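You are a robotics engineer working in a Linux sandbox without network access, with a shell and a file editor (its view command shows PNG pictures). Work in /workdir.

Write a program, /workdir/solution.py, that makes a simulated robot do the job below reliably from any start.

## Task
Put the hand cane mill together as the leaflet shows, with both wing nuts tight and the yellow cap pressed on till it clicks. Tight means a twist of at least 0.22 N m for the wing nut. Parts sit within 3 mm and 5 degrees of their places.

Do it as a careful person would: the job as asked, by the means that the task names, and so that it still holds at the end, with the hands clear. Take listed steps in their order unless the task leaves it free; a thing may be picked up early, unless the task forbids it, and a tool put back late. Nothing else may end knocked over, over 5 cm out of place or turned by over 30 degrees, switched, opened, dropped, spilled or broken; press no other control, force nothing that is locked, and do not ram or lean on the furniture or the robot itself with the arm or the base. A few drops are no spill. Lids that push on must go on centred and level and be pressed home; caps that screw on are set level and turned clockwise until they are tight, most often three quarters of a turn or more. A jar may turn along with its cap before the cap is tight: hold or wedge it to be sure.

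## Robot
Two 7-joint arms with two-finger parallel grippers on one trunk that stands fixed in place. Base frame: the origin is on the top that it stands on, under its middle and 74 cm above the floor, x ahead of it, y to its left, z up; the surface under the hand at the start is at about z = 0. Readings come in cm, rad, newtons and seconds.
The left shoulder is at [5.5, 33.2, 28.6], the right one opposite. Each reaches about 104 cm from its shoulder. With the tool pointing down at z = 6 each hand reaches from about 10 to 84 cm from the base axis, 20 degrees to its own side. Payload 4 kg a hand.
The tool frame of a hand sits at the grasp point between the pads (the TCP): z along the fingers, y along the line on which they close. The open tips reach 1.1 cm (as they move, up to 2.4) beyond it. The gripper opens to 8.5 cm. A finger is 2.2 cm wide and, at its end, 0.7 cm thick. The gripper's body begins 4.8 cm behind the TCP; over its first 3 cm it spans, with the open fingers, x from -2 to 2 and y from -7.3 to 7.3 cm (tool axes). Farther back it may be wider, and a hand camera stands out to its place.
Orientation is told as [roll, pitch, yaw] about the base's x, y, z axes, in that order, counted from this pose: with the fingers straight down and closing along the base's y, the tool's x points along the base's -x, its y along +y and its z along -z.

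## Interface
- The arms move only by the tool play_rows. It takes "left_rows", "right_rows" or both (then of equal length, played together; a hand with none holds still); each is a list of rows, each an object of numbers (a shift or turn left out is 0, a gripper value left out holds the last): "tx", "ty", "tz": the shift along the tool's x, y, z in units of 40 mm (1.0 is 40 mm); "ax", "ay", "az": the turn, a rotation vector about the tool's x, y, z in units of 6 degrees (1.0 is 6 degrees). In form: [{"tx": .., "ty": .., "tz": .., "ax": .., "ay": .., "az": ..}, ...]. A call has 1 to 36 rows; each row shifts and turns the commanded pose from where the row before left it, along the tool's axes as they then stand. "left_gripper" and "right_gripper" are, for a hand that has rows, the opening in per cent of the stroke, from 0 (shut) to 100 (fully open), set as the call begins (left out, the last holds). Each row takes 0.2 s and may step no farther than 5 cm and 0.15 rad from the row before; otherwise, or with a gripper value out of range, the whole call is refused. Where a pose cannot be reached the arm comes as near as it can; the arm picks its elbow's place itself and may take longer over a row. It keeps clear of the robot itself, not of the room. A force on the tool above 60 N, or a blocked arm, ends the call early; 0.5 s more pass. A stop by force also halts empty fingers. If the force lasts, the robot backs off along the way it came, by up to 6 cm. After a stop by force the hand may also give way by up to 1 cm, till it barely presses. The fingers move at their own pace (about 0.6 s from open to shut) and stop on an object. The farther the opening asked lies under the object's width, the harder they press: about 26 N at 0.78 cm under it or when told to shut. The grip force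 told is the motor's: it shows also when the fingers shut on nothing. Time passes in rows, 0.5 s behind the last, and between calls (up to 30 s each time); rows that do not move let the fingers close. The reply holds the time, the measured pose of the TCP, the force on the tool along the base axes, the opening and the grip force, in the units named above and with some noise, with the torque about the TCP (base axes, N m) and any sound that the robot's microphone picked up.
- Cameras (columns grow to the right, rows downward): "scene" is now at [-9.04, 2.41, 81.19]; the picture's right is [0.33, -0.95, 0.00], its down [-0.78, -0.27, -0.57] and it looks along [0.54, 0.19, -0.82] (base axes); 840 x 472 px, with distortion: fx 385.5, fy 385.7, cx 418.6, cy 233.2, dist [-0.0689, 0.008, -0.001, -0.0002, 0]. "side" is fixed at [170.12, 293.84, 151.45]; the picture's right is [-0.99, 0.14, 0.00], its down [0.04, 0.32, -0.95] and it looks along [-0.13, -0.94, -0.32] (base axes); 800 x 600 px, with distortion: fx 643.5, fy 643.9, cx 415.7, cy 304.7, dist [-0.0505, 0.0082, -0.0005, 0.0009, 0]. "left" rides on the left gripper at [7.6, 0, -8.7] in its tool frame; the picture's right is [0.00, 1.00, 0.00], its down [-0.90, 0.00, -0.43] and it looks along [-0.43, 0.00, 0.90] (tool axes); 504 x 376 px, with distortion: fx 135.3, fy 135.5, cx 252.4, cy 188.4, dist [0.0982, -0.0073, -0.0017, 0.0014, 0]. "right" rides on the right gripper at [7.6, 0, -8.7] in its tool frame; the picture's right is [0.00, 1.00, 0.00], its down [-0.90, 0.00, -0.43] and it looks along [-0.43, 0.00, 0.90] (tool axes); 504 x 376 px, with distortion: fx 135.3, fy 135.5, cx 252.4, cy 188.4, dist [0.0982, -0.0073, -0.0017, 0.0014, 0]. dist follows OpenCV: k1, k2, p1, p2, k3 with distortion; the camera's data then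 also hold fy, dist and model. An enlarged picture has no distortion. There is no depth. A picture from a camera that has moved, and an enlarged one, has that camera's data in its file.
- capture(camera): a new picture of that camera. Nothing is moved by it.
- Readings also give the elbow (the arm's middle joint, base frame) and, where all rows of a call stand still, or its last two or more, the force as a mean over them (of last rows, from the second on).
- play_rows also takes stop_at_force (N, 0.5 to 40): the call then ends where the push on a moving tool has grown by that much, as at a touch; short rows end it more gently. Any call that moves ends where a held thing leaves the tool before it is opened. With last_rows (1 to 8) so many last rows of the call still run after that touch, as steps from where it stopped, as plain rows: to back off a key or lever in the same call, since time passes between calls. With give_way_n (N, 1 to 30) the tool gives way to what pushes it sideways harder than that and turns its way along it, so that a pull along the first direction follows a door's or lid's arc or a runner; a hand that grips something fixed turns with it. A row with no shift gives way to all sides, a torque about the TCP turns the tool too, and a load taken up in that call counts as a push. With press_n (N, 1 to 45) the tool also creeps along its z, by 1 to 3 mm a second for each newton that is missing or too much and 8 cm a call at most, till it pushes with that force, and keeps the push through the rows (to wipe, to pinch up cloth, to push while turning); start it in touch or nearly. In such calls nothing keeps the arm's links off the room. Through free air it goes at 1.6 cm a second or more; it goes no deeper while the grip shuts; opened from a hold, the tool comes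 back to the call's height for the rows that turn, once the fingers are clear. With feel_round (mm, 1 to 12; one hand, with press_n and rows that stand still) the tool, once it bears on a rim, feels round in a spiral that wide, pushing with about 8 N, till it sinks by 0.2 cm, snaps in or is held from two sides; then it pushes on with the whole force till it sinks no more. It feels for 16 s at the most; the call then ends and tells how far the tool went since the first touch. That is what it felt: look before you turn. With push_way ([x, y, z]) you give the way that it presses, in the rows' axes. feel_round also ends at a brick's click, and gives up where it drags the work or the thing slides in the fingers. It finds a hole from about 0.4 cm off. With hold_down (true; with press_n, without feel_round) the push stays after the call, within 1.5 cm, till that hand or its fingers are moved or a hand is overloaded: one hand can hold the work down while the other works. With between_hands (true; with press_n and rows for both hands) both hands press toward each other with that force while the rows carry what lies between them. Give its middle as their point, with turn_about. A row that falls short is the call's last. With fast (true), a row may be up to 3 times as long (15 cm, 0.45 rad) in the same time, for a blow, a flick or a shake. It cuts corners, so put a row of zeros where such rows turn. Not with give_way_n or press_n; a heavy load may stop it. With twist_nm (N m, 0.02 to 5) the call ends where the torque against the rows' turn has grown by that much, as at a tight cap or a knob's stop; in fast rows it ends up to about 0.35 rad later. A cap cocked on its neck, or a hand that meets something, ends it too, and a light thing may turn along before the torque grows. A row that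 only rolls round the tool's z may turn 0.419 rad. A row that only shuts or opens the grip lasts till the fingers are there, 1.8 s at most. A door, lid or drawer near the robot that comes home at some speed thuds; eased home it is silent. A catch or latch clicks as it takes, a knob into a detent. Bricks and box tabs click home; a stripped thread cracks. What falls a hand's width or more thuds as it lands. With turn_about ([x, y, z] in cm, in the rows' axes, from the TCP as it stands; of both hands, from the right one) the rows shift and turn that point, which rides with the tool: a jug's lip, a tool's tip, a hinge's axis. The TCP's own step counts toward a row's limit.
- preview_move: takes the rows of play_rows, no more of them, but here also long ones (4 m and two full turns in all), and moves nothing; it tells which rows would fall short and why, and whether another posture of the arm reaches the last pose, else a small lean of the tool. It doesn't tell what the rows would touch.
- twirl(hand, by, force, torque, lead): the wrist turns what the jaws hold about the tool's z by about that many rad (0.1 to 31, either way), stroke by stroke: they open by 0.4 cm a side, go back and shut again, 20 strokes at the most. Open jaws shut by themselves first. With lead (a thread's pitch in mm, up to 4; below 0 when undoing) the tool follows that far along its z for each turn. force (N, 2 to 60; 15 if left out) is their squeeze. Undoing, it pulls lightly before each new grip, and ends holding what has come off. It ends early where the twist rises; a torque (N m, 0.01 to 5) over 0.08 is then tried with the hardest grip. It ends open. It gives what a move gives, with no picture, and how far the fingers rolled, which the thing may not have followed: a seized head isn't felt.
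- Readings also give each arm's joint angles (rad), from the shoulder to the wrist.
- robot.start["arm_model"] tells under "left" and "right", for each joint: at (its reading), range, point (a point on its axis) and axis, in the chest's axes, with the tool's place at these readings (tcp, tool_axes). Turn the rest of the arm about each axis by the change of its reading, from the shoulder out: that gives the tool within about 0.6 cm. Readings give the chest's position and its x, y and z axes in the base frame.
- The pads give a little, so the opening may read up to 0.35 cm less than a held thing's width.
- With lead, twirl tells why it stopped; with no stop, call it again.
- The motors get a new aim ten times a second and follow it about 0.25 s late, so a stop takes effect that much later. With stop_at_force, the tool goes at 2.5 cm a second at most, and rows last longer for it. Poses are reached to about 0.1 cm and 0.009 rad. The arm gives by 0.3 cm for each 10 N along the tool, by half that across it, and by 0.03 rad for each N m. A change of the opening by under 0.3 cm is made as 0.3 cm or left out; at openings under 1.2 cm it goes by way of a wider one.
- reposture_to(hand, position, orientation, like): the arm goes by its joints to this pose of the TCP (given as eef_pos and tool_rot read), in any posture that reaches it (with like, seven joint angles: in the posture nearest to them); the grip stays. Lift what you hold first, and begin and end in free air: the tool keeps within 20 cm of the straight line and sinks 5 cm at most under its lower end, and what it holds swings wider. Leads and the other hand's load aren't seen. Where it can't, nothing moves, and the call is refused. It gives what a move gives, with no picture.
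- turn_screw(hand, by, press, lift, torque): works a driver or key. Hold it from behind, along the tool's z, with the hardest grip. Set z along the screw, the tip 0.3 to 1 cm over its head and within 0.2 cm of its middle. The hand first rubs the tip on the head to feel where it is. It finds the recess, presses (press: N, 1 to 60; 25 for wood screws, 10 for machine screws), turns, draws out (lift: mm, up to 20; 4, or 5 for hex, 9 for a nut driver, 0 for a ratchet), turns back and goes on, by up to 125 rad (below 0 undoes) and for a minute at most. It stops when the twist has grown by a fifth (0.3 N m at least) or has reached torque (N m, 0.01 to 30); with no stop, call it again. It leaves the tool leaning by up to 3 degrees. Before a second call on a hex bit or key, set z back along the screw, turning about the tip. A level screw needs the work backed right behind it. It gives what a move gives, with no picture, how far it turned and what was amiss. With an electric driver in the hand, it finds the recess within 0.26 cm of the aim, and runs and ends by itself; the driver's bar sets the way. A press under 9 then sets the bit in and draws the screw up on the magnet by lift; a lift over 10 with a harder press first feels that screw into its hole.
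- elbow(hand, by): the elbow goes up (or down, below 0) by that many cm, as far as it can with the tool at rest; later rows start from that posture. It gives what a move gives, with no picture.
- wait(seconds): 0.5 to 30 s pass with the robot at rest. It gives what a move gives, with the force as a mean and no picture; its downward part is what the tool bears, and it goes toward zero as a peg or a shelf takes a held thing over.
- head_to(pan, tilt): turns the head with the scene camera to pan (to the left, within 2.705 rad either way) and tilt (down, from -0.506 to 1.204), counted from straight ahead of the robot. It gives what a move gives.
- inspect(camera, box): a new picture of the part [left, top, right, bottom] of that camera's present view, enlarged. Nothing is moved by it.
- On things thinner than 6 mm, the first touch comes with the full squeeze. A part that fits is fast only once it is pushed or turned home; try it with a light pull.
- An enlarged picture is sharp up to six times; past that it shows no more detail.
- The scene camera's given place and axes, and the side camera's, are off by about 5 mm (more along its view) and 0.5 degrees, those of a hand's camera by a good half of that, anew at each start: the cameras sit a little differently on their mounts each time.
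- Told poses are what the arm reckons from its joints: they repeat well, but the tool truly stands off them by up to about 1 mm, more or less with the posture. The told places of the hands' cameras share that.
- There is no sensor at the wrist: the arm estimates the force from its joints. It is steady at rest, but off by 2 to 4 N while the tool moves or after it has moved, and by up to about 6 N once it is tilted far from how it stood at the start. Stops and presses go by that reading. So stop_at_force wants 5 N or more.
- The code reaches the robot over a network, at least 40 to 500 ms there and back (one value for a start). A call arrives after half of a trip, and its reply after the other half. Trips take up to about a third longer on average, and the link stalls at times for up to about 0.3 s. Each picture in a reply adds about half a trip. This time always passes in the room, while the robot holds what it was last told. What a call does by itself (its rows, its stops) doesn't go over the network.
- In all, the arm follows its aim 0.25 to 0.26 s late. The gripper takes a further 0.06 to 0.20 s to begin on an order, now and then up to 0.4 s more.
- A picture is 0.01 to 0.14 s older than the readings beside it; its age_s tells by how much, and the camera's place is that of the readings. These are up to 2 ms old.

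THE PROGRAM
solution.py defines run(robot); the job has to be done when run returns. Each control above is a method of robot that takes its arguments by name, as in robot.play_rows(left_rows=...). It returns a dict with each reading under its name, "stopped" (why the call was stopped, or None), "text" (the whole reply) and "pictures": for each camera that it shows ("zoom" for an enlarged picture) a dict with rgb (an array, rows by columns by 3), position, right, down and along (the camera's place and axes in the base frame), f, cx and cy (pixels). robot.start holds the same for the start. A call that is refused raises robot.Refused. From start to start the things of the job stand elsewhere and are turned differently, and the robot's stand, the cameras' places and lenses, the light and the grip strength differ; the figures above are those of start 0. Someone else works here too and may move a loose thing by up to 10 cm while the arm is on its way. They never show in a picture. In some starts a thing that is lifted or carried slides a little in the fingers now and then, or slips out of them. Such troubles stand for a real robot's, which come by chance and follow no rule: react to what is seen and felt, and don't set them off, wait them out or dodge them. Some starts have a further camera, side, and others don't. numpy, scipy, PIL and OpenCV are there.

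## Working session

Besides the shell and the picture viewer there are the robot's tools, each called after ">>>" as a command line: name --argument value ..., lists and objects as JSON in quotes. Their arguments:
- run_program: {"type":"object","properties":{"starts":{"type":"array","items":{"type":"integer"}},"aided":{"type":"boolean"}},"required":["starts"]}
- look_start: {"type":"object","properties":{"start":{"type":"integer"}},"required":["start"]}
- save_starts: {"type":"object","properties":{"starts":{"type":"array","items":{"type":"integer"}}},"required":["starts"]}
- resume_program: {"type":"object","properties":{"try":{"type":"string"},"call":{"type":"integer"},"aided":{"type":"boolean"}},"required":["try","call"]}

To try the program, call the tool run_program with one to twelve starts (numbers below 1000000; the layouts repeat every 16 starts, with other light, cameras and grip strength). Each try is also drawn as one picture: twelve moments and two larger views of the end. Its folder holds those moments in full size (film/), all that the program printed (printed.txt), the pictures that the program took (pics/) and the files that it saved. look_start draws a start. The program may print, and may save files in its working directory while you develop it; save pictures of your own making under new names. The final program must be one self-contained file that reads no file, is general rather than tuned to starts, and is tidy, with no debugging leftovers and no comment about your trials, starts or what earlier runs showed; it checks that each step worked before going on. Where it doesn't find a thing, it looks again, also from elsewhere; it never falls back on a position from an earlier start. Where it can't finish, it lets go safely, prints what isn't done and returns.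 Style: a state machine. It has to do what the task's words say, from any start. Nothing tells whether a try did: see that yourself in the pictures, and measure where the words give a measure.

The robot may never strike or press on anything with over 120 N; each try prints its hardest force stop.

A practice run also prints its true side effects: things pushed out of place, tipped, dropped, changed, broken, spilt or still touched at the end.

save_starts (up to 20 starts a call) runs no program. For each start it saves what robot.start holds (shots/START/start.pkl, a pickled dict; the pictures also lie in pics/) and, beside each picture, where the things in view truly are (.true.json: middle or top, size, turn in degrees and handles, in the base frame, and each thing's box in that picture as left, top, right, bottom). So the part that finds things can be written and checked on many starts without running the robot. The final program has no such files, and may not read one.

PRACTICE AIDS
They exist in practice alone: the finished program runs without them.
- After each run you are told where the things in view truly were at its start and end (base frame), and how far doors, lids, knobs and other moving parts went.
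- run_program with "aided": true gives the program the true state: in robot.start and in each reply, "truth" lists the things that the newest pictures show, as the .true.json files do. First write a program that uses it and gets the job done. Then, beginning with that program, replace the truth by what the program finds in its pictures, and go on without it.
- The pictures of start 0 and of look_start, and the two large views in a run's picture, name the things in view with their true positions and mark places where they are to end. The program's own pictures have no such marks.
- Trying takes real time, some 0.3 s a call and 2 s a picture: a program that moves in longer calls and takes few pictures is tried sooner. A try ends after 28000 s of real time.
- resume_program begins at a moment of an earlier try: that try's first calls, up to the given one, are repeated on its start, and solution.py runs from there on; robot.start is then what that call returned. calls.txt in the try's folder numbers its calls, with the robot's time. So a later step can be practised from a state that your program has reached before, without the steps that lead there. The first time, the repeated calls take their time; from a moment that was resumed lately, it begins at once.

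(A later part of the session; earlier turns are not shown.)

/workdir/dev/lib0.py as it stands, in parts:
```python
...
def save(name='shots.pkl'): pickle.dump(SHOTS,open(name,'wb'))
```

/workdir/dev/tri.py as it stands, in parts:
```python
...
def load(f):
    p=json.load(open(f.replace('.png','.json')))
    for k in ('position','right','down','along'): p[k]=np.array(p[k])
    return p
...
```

View /tmp/last.png

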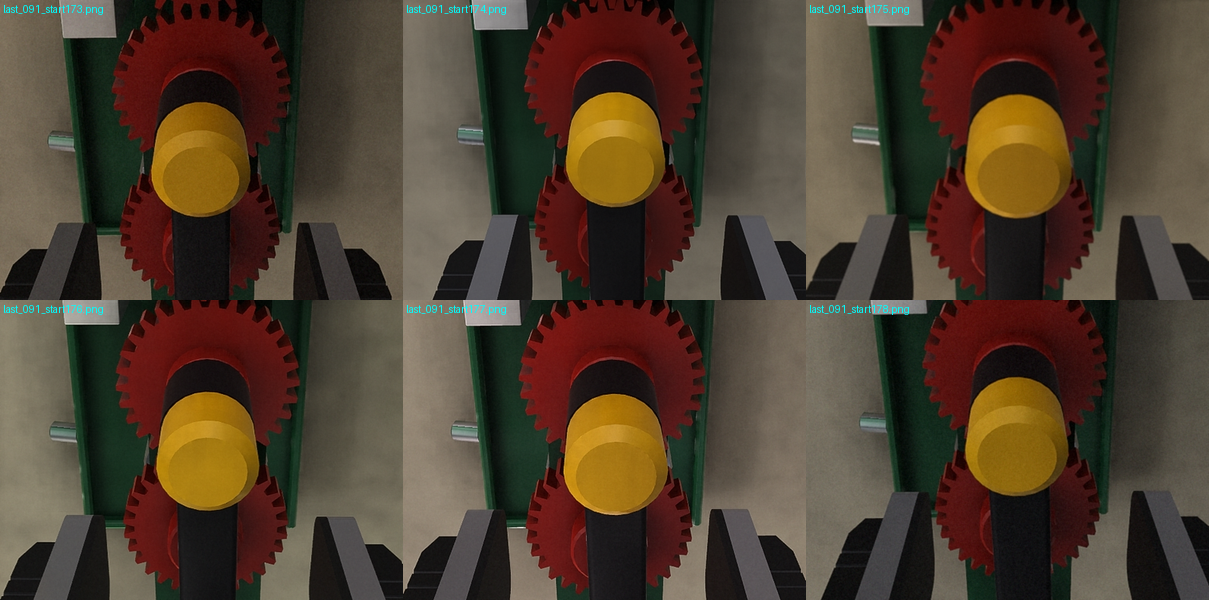

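View /workdir/runs/091_start177/film.png

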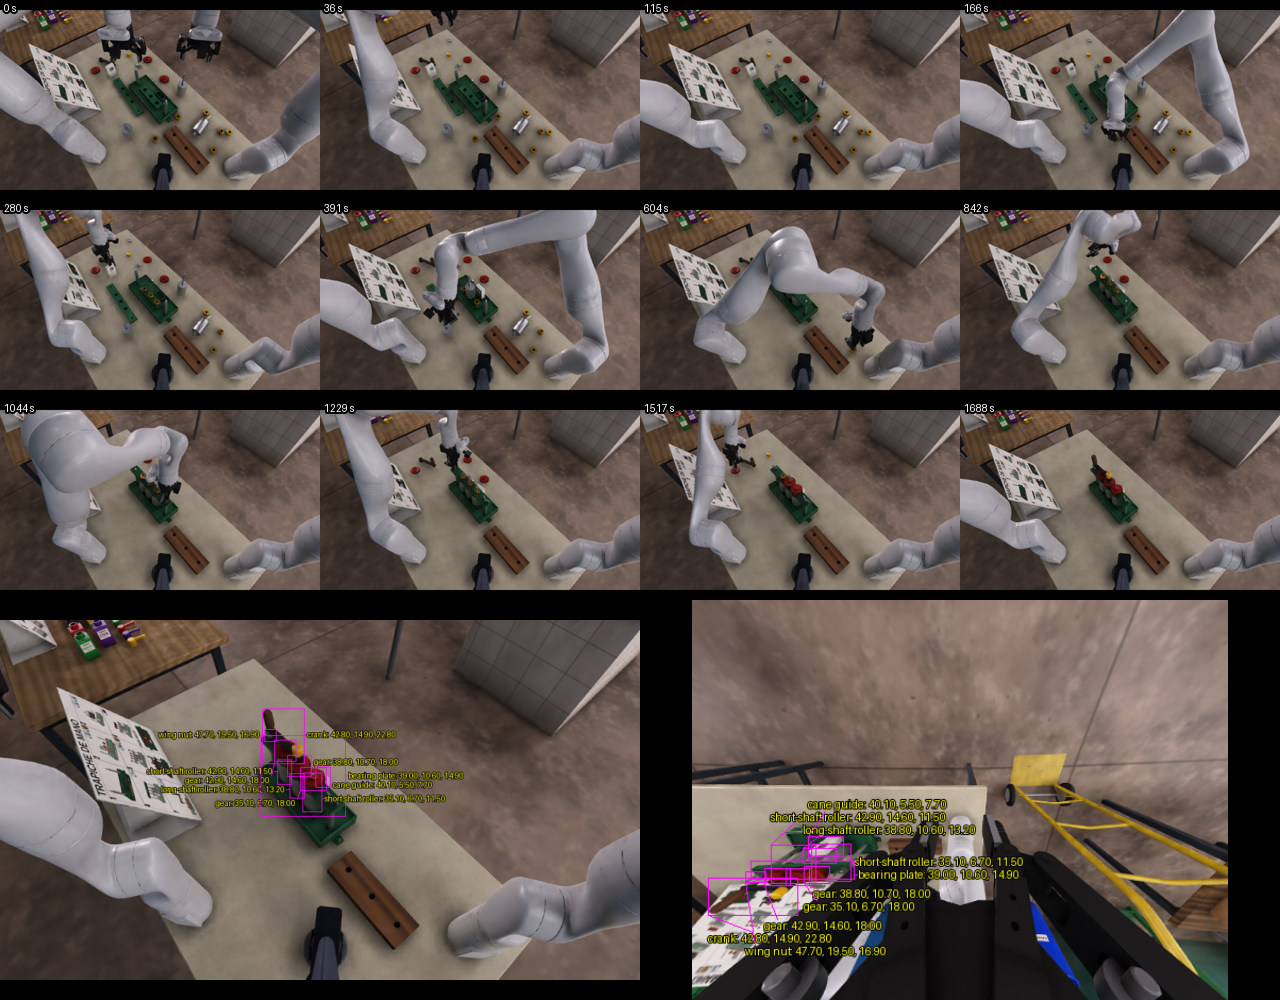

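```bash
cd /workdir && ls runs/091_start177/pics | sed 's/^[0-9]*_//' | sort | uniq -c; ls runs/091_start177/pics | sort -n | tail -30 | tr '\n' ' '; echo; sed -n 1925,1985p solution.py; sed -n 2135,2239p solution.py
```

```text
      2 left.json
      2 left.png
      1 right.json
      1 right.png
      2 scene.json
      2 scene.png
      1 side.json
      1 side.png
    141 zoom.json
    141 zoom.png
717_zoom.json 717_zoom.png 720_zoom.json 720_zoom.png 725_zoom.json 725_zoom.png 728_zoom.json 728_zoom.png 735_zoom.json 735_zoom.png 738_zoom.json 738_zoom.png 742_zoom.json 742_zoom.png 746_zoom.json 746_zoom.png 750_zoom.json 750_zoom.png 753_zoom.json 753_zoom.png 762_zoom.json 762_zoom.png 765_zoom.json 765_zoom.png 769_zoom.json 769_zoom.png 772_zoom.json 772_zoom.png 792_zoom.json 792_zoom.png 
        """Tries the held thing with a light pull."""
        arm = self.carry.arm
        tool = arm.pose
        stopped = arm.follow([shift(z=0.9) @ tool], pace=0.15, stop_at_force=6.0)
        return bool(stopped) and arm.pose[2, 3] < tool[2, 3] + 0.6

    def screw_down(self, goal):
        """Starts the held wing nut on its thread and turns it by half turns till it twice resists the twist.
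        The pads hold its hub, and their edges drive its wings."""
        carry = self.carry
        arm, hold, stud = carry.arm, carry.leg.hold.pose, goal[:3, 3] + np.clip((carry.pose - goal)[:3, 3] / 2, -0.1, 0.1)
        start = turn(z=heading((carry.leg.end @ carry.leg.grasp @ inverse(hold))[:3, 0])) @ hold
        angle = wrap(rotvec(inverse(start) @ arm.pose)[2] - 2) + 2
        arm.circle([min(angle - PI, -0.1)], stud, press_n=6)
        carry.grasp = hold
        angle, total, resisted = max(PI, angle + 0.1), PI, False
        for stroke in range(22):
            back = PI if angle > PI - 0.2 else 0.0
            angle -= back
            foot = goal[2, 3] + max(0.0, THREAD_LENGTH - THREAD_PITCH * total / FULL)
            tool = shift(*stud[:2], foot) @ turn(z=-angle) @ start
            arm.grip(5.6)
            arm.circle([back], stud)
            arm.follow([tool])
            arm.grip(0)
            if not 0.3 < arm.width < 3.3:
                self.let_go()
                raise Lost(carry.thing, stud, "is not on its stud")
            stopped = arm.circle([min(angle - PI, -0.8)], stud, 0.1, twist_nm=TIGHT)
            gone = wrap(rotvec(inverse(tool) @ arm.pose)[2] - PI / 2) + PI / 2
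            angle, total = angle + gone, total + gone
            if stopped and resisted and gone < 0.7:
                return
            if stroke == 2 and not self.holds_fast():
                raise Setback("the wing nut has not found its thread")
            resisted = bool(stopped)
        raise Setback("the wing nut does not get tight")

    def clicked(self):
        return any("snap" in sound or "click" in sound for sound in self.link.sounds)

    def press_home(self, arm, cap):
        """Presses on the cap's top with shut fingers, a little harder each time, till it clicks."""
        top = shift(*cap.middle[:2], cap.corners[:, 2].max() + tip_reach(0) + 0.6) @ turn(z=heading(-arm.pose[:3, 0])) @ DOWN
        arm.follow([shift(z=1) @ top] * 3, opening=0)
        arm.follow([top])
        idle = arm.reading("contact_force")[2]
        while not self.clicked() and arm.reading("contact_force")[2] - idle < HARDEST_PRESS and arm.pose[2, 3] > top[2, 3] - 2.0:
            if arm.follow([shift(z=-0.2) @ arm.pose] * 2):
                break
        arm.follow([shift(z=3) @ top] * 2, pace=2.0, opening=LOOKING_WIDTH)

    def let_go(self):
        """Opens the fingers and lifts them clear."""
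        carry, self.carry = self.carry, None
        carry.thing.pose = carry.pose
        carry.arm.grip(carry.leg.hold.opening)
        carry.arm.follow([self.clear_above(carry.thing, carry.arm.pose, carry.leg.hold)] * 3, pace=2.0)

    def find_over(self, thing, goal, height, first=()):
        """Looks for the thing at the goal or up to that height over it, in the first views or else from
    def restand(self):
        self.tries += 1
        self.rig.set_down()
        return self.choose if self.tries <= PATIENCE else self.give_up

    def place(self):
        self.rig.link.sounds.clear()
        self.goal = self.rig.insert(self.seat)
        return {NUT: self.tighten, CRANK: self.square_up}.get(self.seat.kind, self.release)

    def square_up(self):
        self.rig.square_up(self.goal)
        return self.release

    def tighten(self):
        self.rig.screw_down(self.goal)
        return self.release

    def release(self):
        self.rig.let_go()
        return self.press if self.seat.kind is CAP else self.confirm

    def press(self):
        if not self.rig.clicked():
            self.rig.press_home(self.leg.arm, self.thing)
        return self.confirm

    def confirm(self):
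        """Counts the part as seated if it shows at its place. A wing nut has been felt to be tight."""
        thing, kind = self.thing, self.seat.kind
        goal = self.goal @ turn(z=rotvec(inverse(self.goal) @ thing.pose)[2])
        support = self.rig.find_over(thing, goal, 2.0, [self.leg.arm.look(around(thing.corners, 1.5))])
        if kind is not NUT and support < SHOWS + 0.08:
            raise Lost(thing, thing.middle, "is not at its place")
        if kind is not NUT and thing.pose[2, 3] > goal[2, 3] + 0.45:
            raise Setback(f"the {kind.name} sits too high")
        if kind is CAP and not self.rig.clicked():
            raise Setback("the cap has not clicked")
        thing.pose = self.leg.end @ turn(z=rotvec(inverse(self.leg.end) @ thing.pose)[2])
        self.world.loose.remove(thing)
        self.world.seated[self.seat] = thing
        self.world.shunned, self.tries = [], 0
        return self.review if self.todo and self.seat.kind is PLATE else self.choose

    def review(self):
        """Makes sure that the parts which stand free on the base are still there."""
        self.look_nearby()
        while self.rig.review(self.world.unsecured(), apply(self.world.base.pose, 8 * UP)):
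            self.near, self.upset = self.world.base.middle, True
        return self.seek

    def recover(self):
        """Frees the hand, and forgets the place of a part that has gone astray."""
        rig, carry = self.rig, self.rig.carry
        if self.world.top is None:
            return self.survey
        if not isinstance(self.setback, Changed) or self.tries > PATIENCE // 4:
            self.world.shunned += self.tools
        self.tools = []
        if carry:
            carry.arm.grip(0)  # lets the fingers shut, if the part has only just left them
        if carry and carry.empty:
            rig.carry = None
            self.setback = Lost(carry.thing, carry.pose[:3, 3], "has slipped out")
        elif carry and self.seat.kind is NUT and self.leg.rest is None and rig.holds_fast():
            self.goal = shift(*(carry.pose - self.leg.end)[:2, 3]) @ self.leg.end
            return self.tighten
        elif carry:
            self.put_aside()
        if isinstance(self.setback, Lost):
            self.world.forget(self.setback.thing)
            self.near = self.setback.near
        where = self.leg.arm.pose[:3, 3] if self.leg else self.near
        if not isinstance(self.setback, (Lost, Changed)):
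            rig.review([thing for thing in self.world.loose if np.linalg.norm((thing.middle - where)[:2]) < 18], where * (1, 1, 0))
        return self.review if np.linalg.norm((self.world.base.middle - where)[:2]) < 25 else self.seek

    def put_aside(self):
        """Sets the held thing down as it now sits in the fingers or, where the arm can't, as it was taken."""
        carry = self.rig.carry
        leg = plan_aside(self.world, carry, carry.grasp) or plan_aside(self.world, carry, self.leg.grasp)
        if leg is None:
            raise Setback("there is no place to set the part down")
        carry.leg, carry.grasp, self.tools = leg, leg.grasp, [leg.end @ leg.grasp]
        self.rig.set_down()

    def give_up(self):
        for step in (self.put_aside, self.rig.let_go):
            with contextlib.suppress(*self.faults):
                if self.rig.carry:
                    step()
        return self.finish

    def finish(self):
        for arm in self.rig.arms:
            with contextlib.suppress(*self.faults):
                if not arm.parked:
                    self.rig.park(arm)
        left = [seat.kind.name for seat in self.todo]
        print("Not fitted: " + ", ".join(left) if left else "The mill is put together.")


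def run(robot):
    job = Job(robot)
    job.run(job.survey)
```

```bash
cd /workdir && grep -n -i -E "open\(|pickle|truth|imwrite|\.save\(|DEV|todo|debug|trial|seed|start [0-9]|earlier|print\(" solution.py; sed -n 1,30p solution.py; cat dev/mont.py
```

```text
2040:    def todo(self):
2045:        return self.todo[0]
2052:                print(f"Setback: {setback}")
2065:        if self.todo and self.seat.kind in self.world.missing():
2080:            print("Parts have left their places on the mill and are not to be found.")
2086:        return max(k for k, seat in enumerate(self.todo) if seat.kind is thing.kind)
2093:            clearing, away = plan(self.world, other, self.todo[self.last_turn(other)], [room])
2101:        world, todo = self.world, self.todo
2106:            coming = [(seat.kind.shape, seat.poses(world)[0]) for seat in todo[:last]]
2108:                step = self.step_for(thing, self.seat) if thing in fitting else self.step_for(thing, todo[last], coming)
2116:        if not self.todo:
2177:        return self.review if self.todo and self.seat.kind is PLATE else self.choose
2233:        left = [seat.kind.name for seat in self.todo]
2234:        print("Not fitted: " + ", ".join(left) if left else "The mill is put together.")
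"""Puts the hand cane mill together.

Things are found by fitting the edges of their shapes to the cameras' pictures. A state machine (Job, at the end)
fits the parts seat by seat in the leaflet's order, checks each of them, and finds anew what has slipped or been moved.
"""
import contextlib
import functools
import itertools
import math

import cv2
import numpy as np
from scipy.spatial import ConvexHull
from scipy.spatial.transform import Rotation

# ----------------------------------------------------------------------------------------------
# Geometry. Lengths are in cm, angles in rad, poses are 4 x 4 matrices.
# ----------------------------------------------------------------------------------------------
PI = math.pi
UP = np.array([0.0, 0.0, 1.0])


def shift(x=0.0, y=0.0, z=0.0):
    pose = np.eye(4)
    pose[:3, 3] = x, y, z
    return pose


def turn(x=0.0, y=0.0, z=0.0):
    """The pose of a rotation vector."""
import sys
from PIL import Image, ImageDraw
def mont(files,out,cols=2,scale=1.0,label=True):
    ims=[Image.open(f).convert('RGB') for f in files]
    ims=[i.resize((int(i.width*scale),int(i.height*scale)),Image.LANCZOS) if scale!=1 else i for i in ims]
    w=max(i.width for i in ims); h=max(i.height for i in ims)
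    M=Image.new('RGB',(w*cols,h*((len(ims)+cols-1)//cols)))
    for k,i in enumerate(ims):
        if label: ImageDraw.Draw(i).text((3,3),files[k].split('/')[-1],fill=(0,255,255))
        M.paste(i,((k%cols)*w,(k//cols)*h))
    M.save(out)
if __name__=='__main__':
    mont(sys.argv[4:],sys.argv[1],int(sys.argv[2]),float(sys.argv[3]))
```

```bash
cd /workdir && cat runs/091_start177/pics/792_zoom.json; cat > /tmp/nuts.py <<'E'
import glob, json, numpy as np
from PIL import Image, ImageDraw
C={167:(30,25,90),168:(40,25,90),169:(40,25,90),170:(40,25,90),171:(20,25,90),172:(40,25,90),173:(35,20,90),174:(30,25,90),175:(30,25,90),176:(40,25,90),177:(38.89,10.61,45),178:(40,25,90)}
S=200
M=Image.new('RGB',(S*6,S*4))
for k,(s,(x,y,a)) in enumerate(C.items()):
    d=glob.glob(f'runs/09[01]_start{s}')[0]
    fs=sorted(glob.glob(d+'/pics/*_zoom.json'),key=lambda f:int(f.split('/')[-1].split('_')[0]))
    for j,sg in enumerate((-1,1)):
        p=np.array([x+sg*12.5*np.cos(np.radians(a)),y+sg*12.5*np.sin(np.radians(a)),16.8])
        best=None
        for f in fs:
            c=json.load(open(f)); im=Image.open(f[:-4]+'png')
            v=p-np.array(c['position']); z=v@c['along']
            if z<=1: continue
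            u,w=c['cx']+c['f']*(v@c['right'])/z,c['cy']+c['f']*(v@c['down'])/z
            if abs(u-im.width/2)<im.width*.15 and abs(w-im.height/2)<im.height*.15: best=(f,u,w,c['f']*3.5/z)
        f,u,w,r=best
        t=Image.open(f[:-4]+'png').convert('RGB').crop((u-r,w-r,u+r,w+r)).resize((S,S))
        ImageDraw.Draw(t).text((3,3),f"{s} {f.split('/')[-1][:-10]}",fill=(0,255,255))
        n=2*k+j; M.paste(t,(n%6*S,n//6*S))
M.save('/tmp/nuts.png')
E
python3 /tmp/nuts.py
```

```text
{"position": [33.61, 5.28, 37.17], "right": [-0.7014, 0.7128, 0.0051], "down": [0.6444, 0.6309, 0.432], "along": [0.3047, 0.3063, -0.9019], "f": 819.6, "cx": 260.5, "cy": 166.4, "age_s": 0.031}
```

View /tmp/nuts.png

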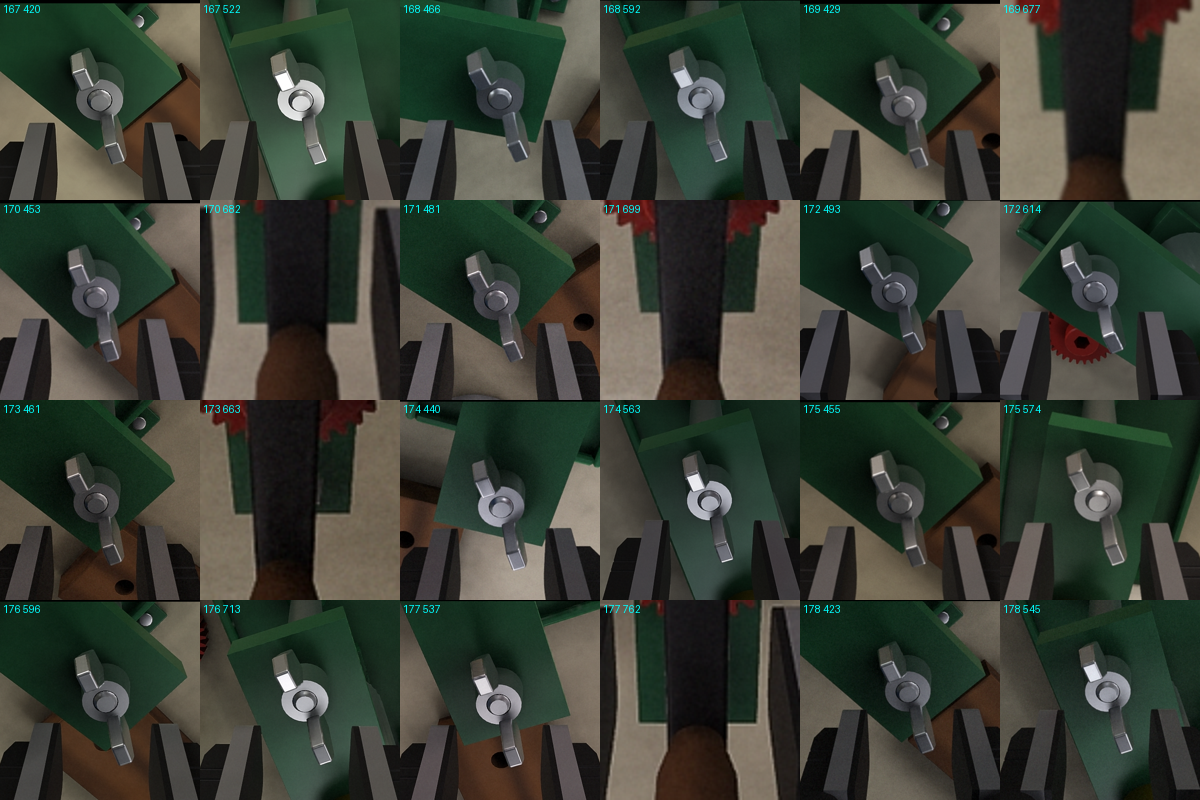

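```bash
cd /workdir && sed -i 's/for f in fs:/for f in [f for f in fs if int(f.split("\/")[-1].split("_")[0]) < int(fs[-1].split("\/")[-1].split("_")[0]) - 75]:/' /tmp/nuts.py && python3 /tmp/nuts.py && cmp solution.py dev/final_090.py && echo final && cp -r src /tmp/src_090
```

```text
final
```

View /tmp/nuts.png

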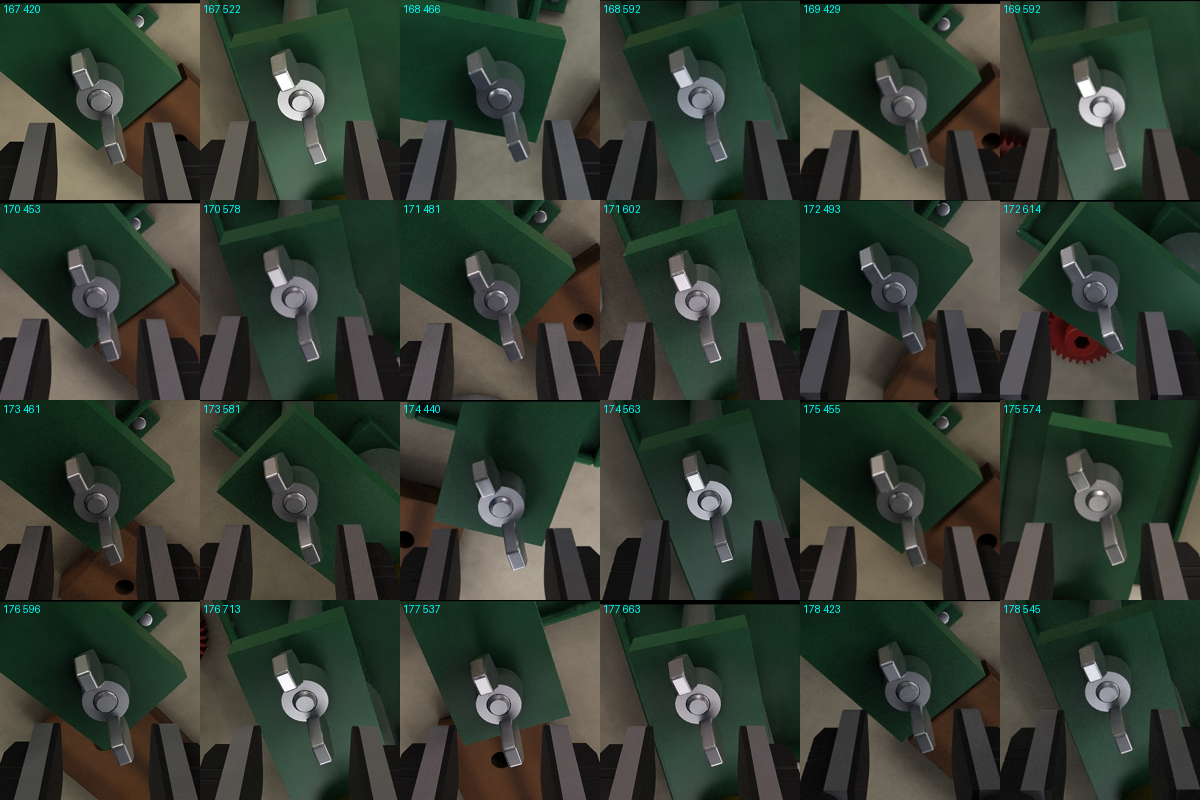

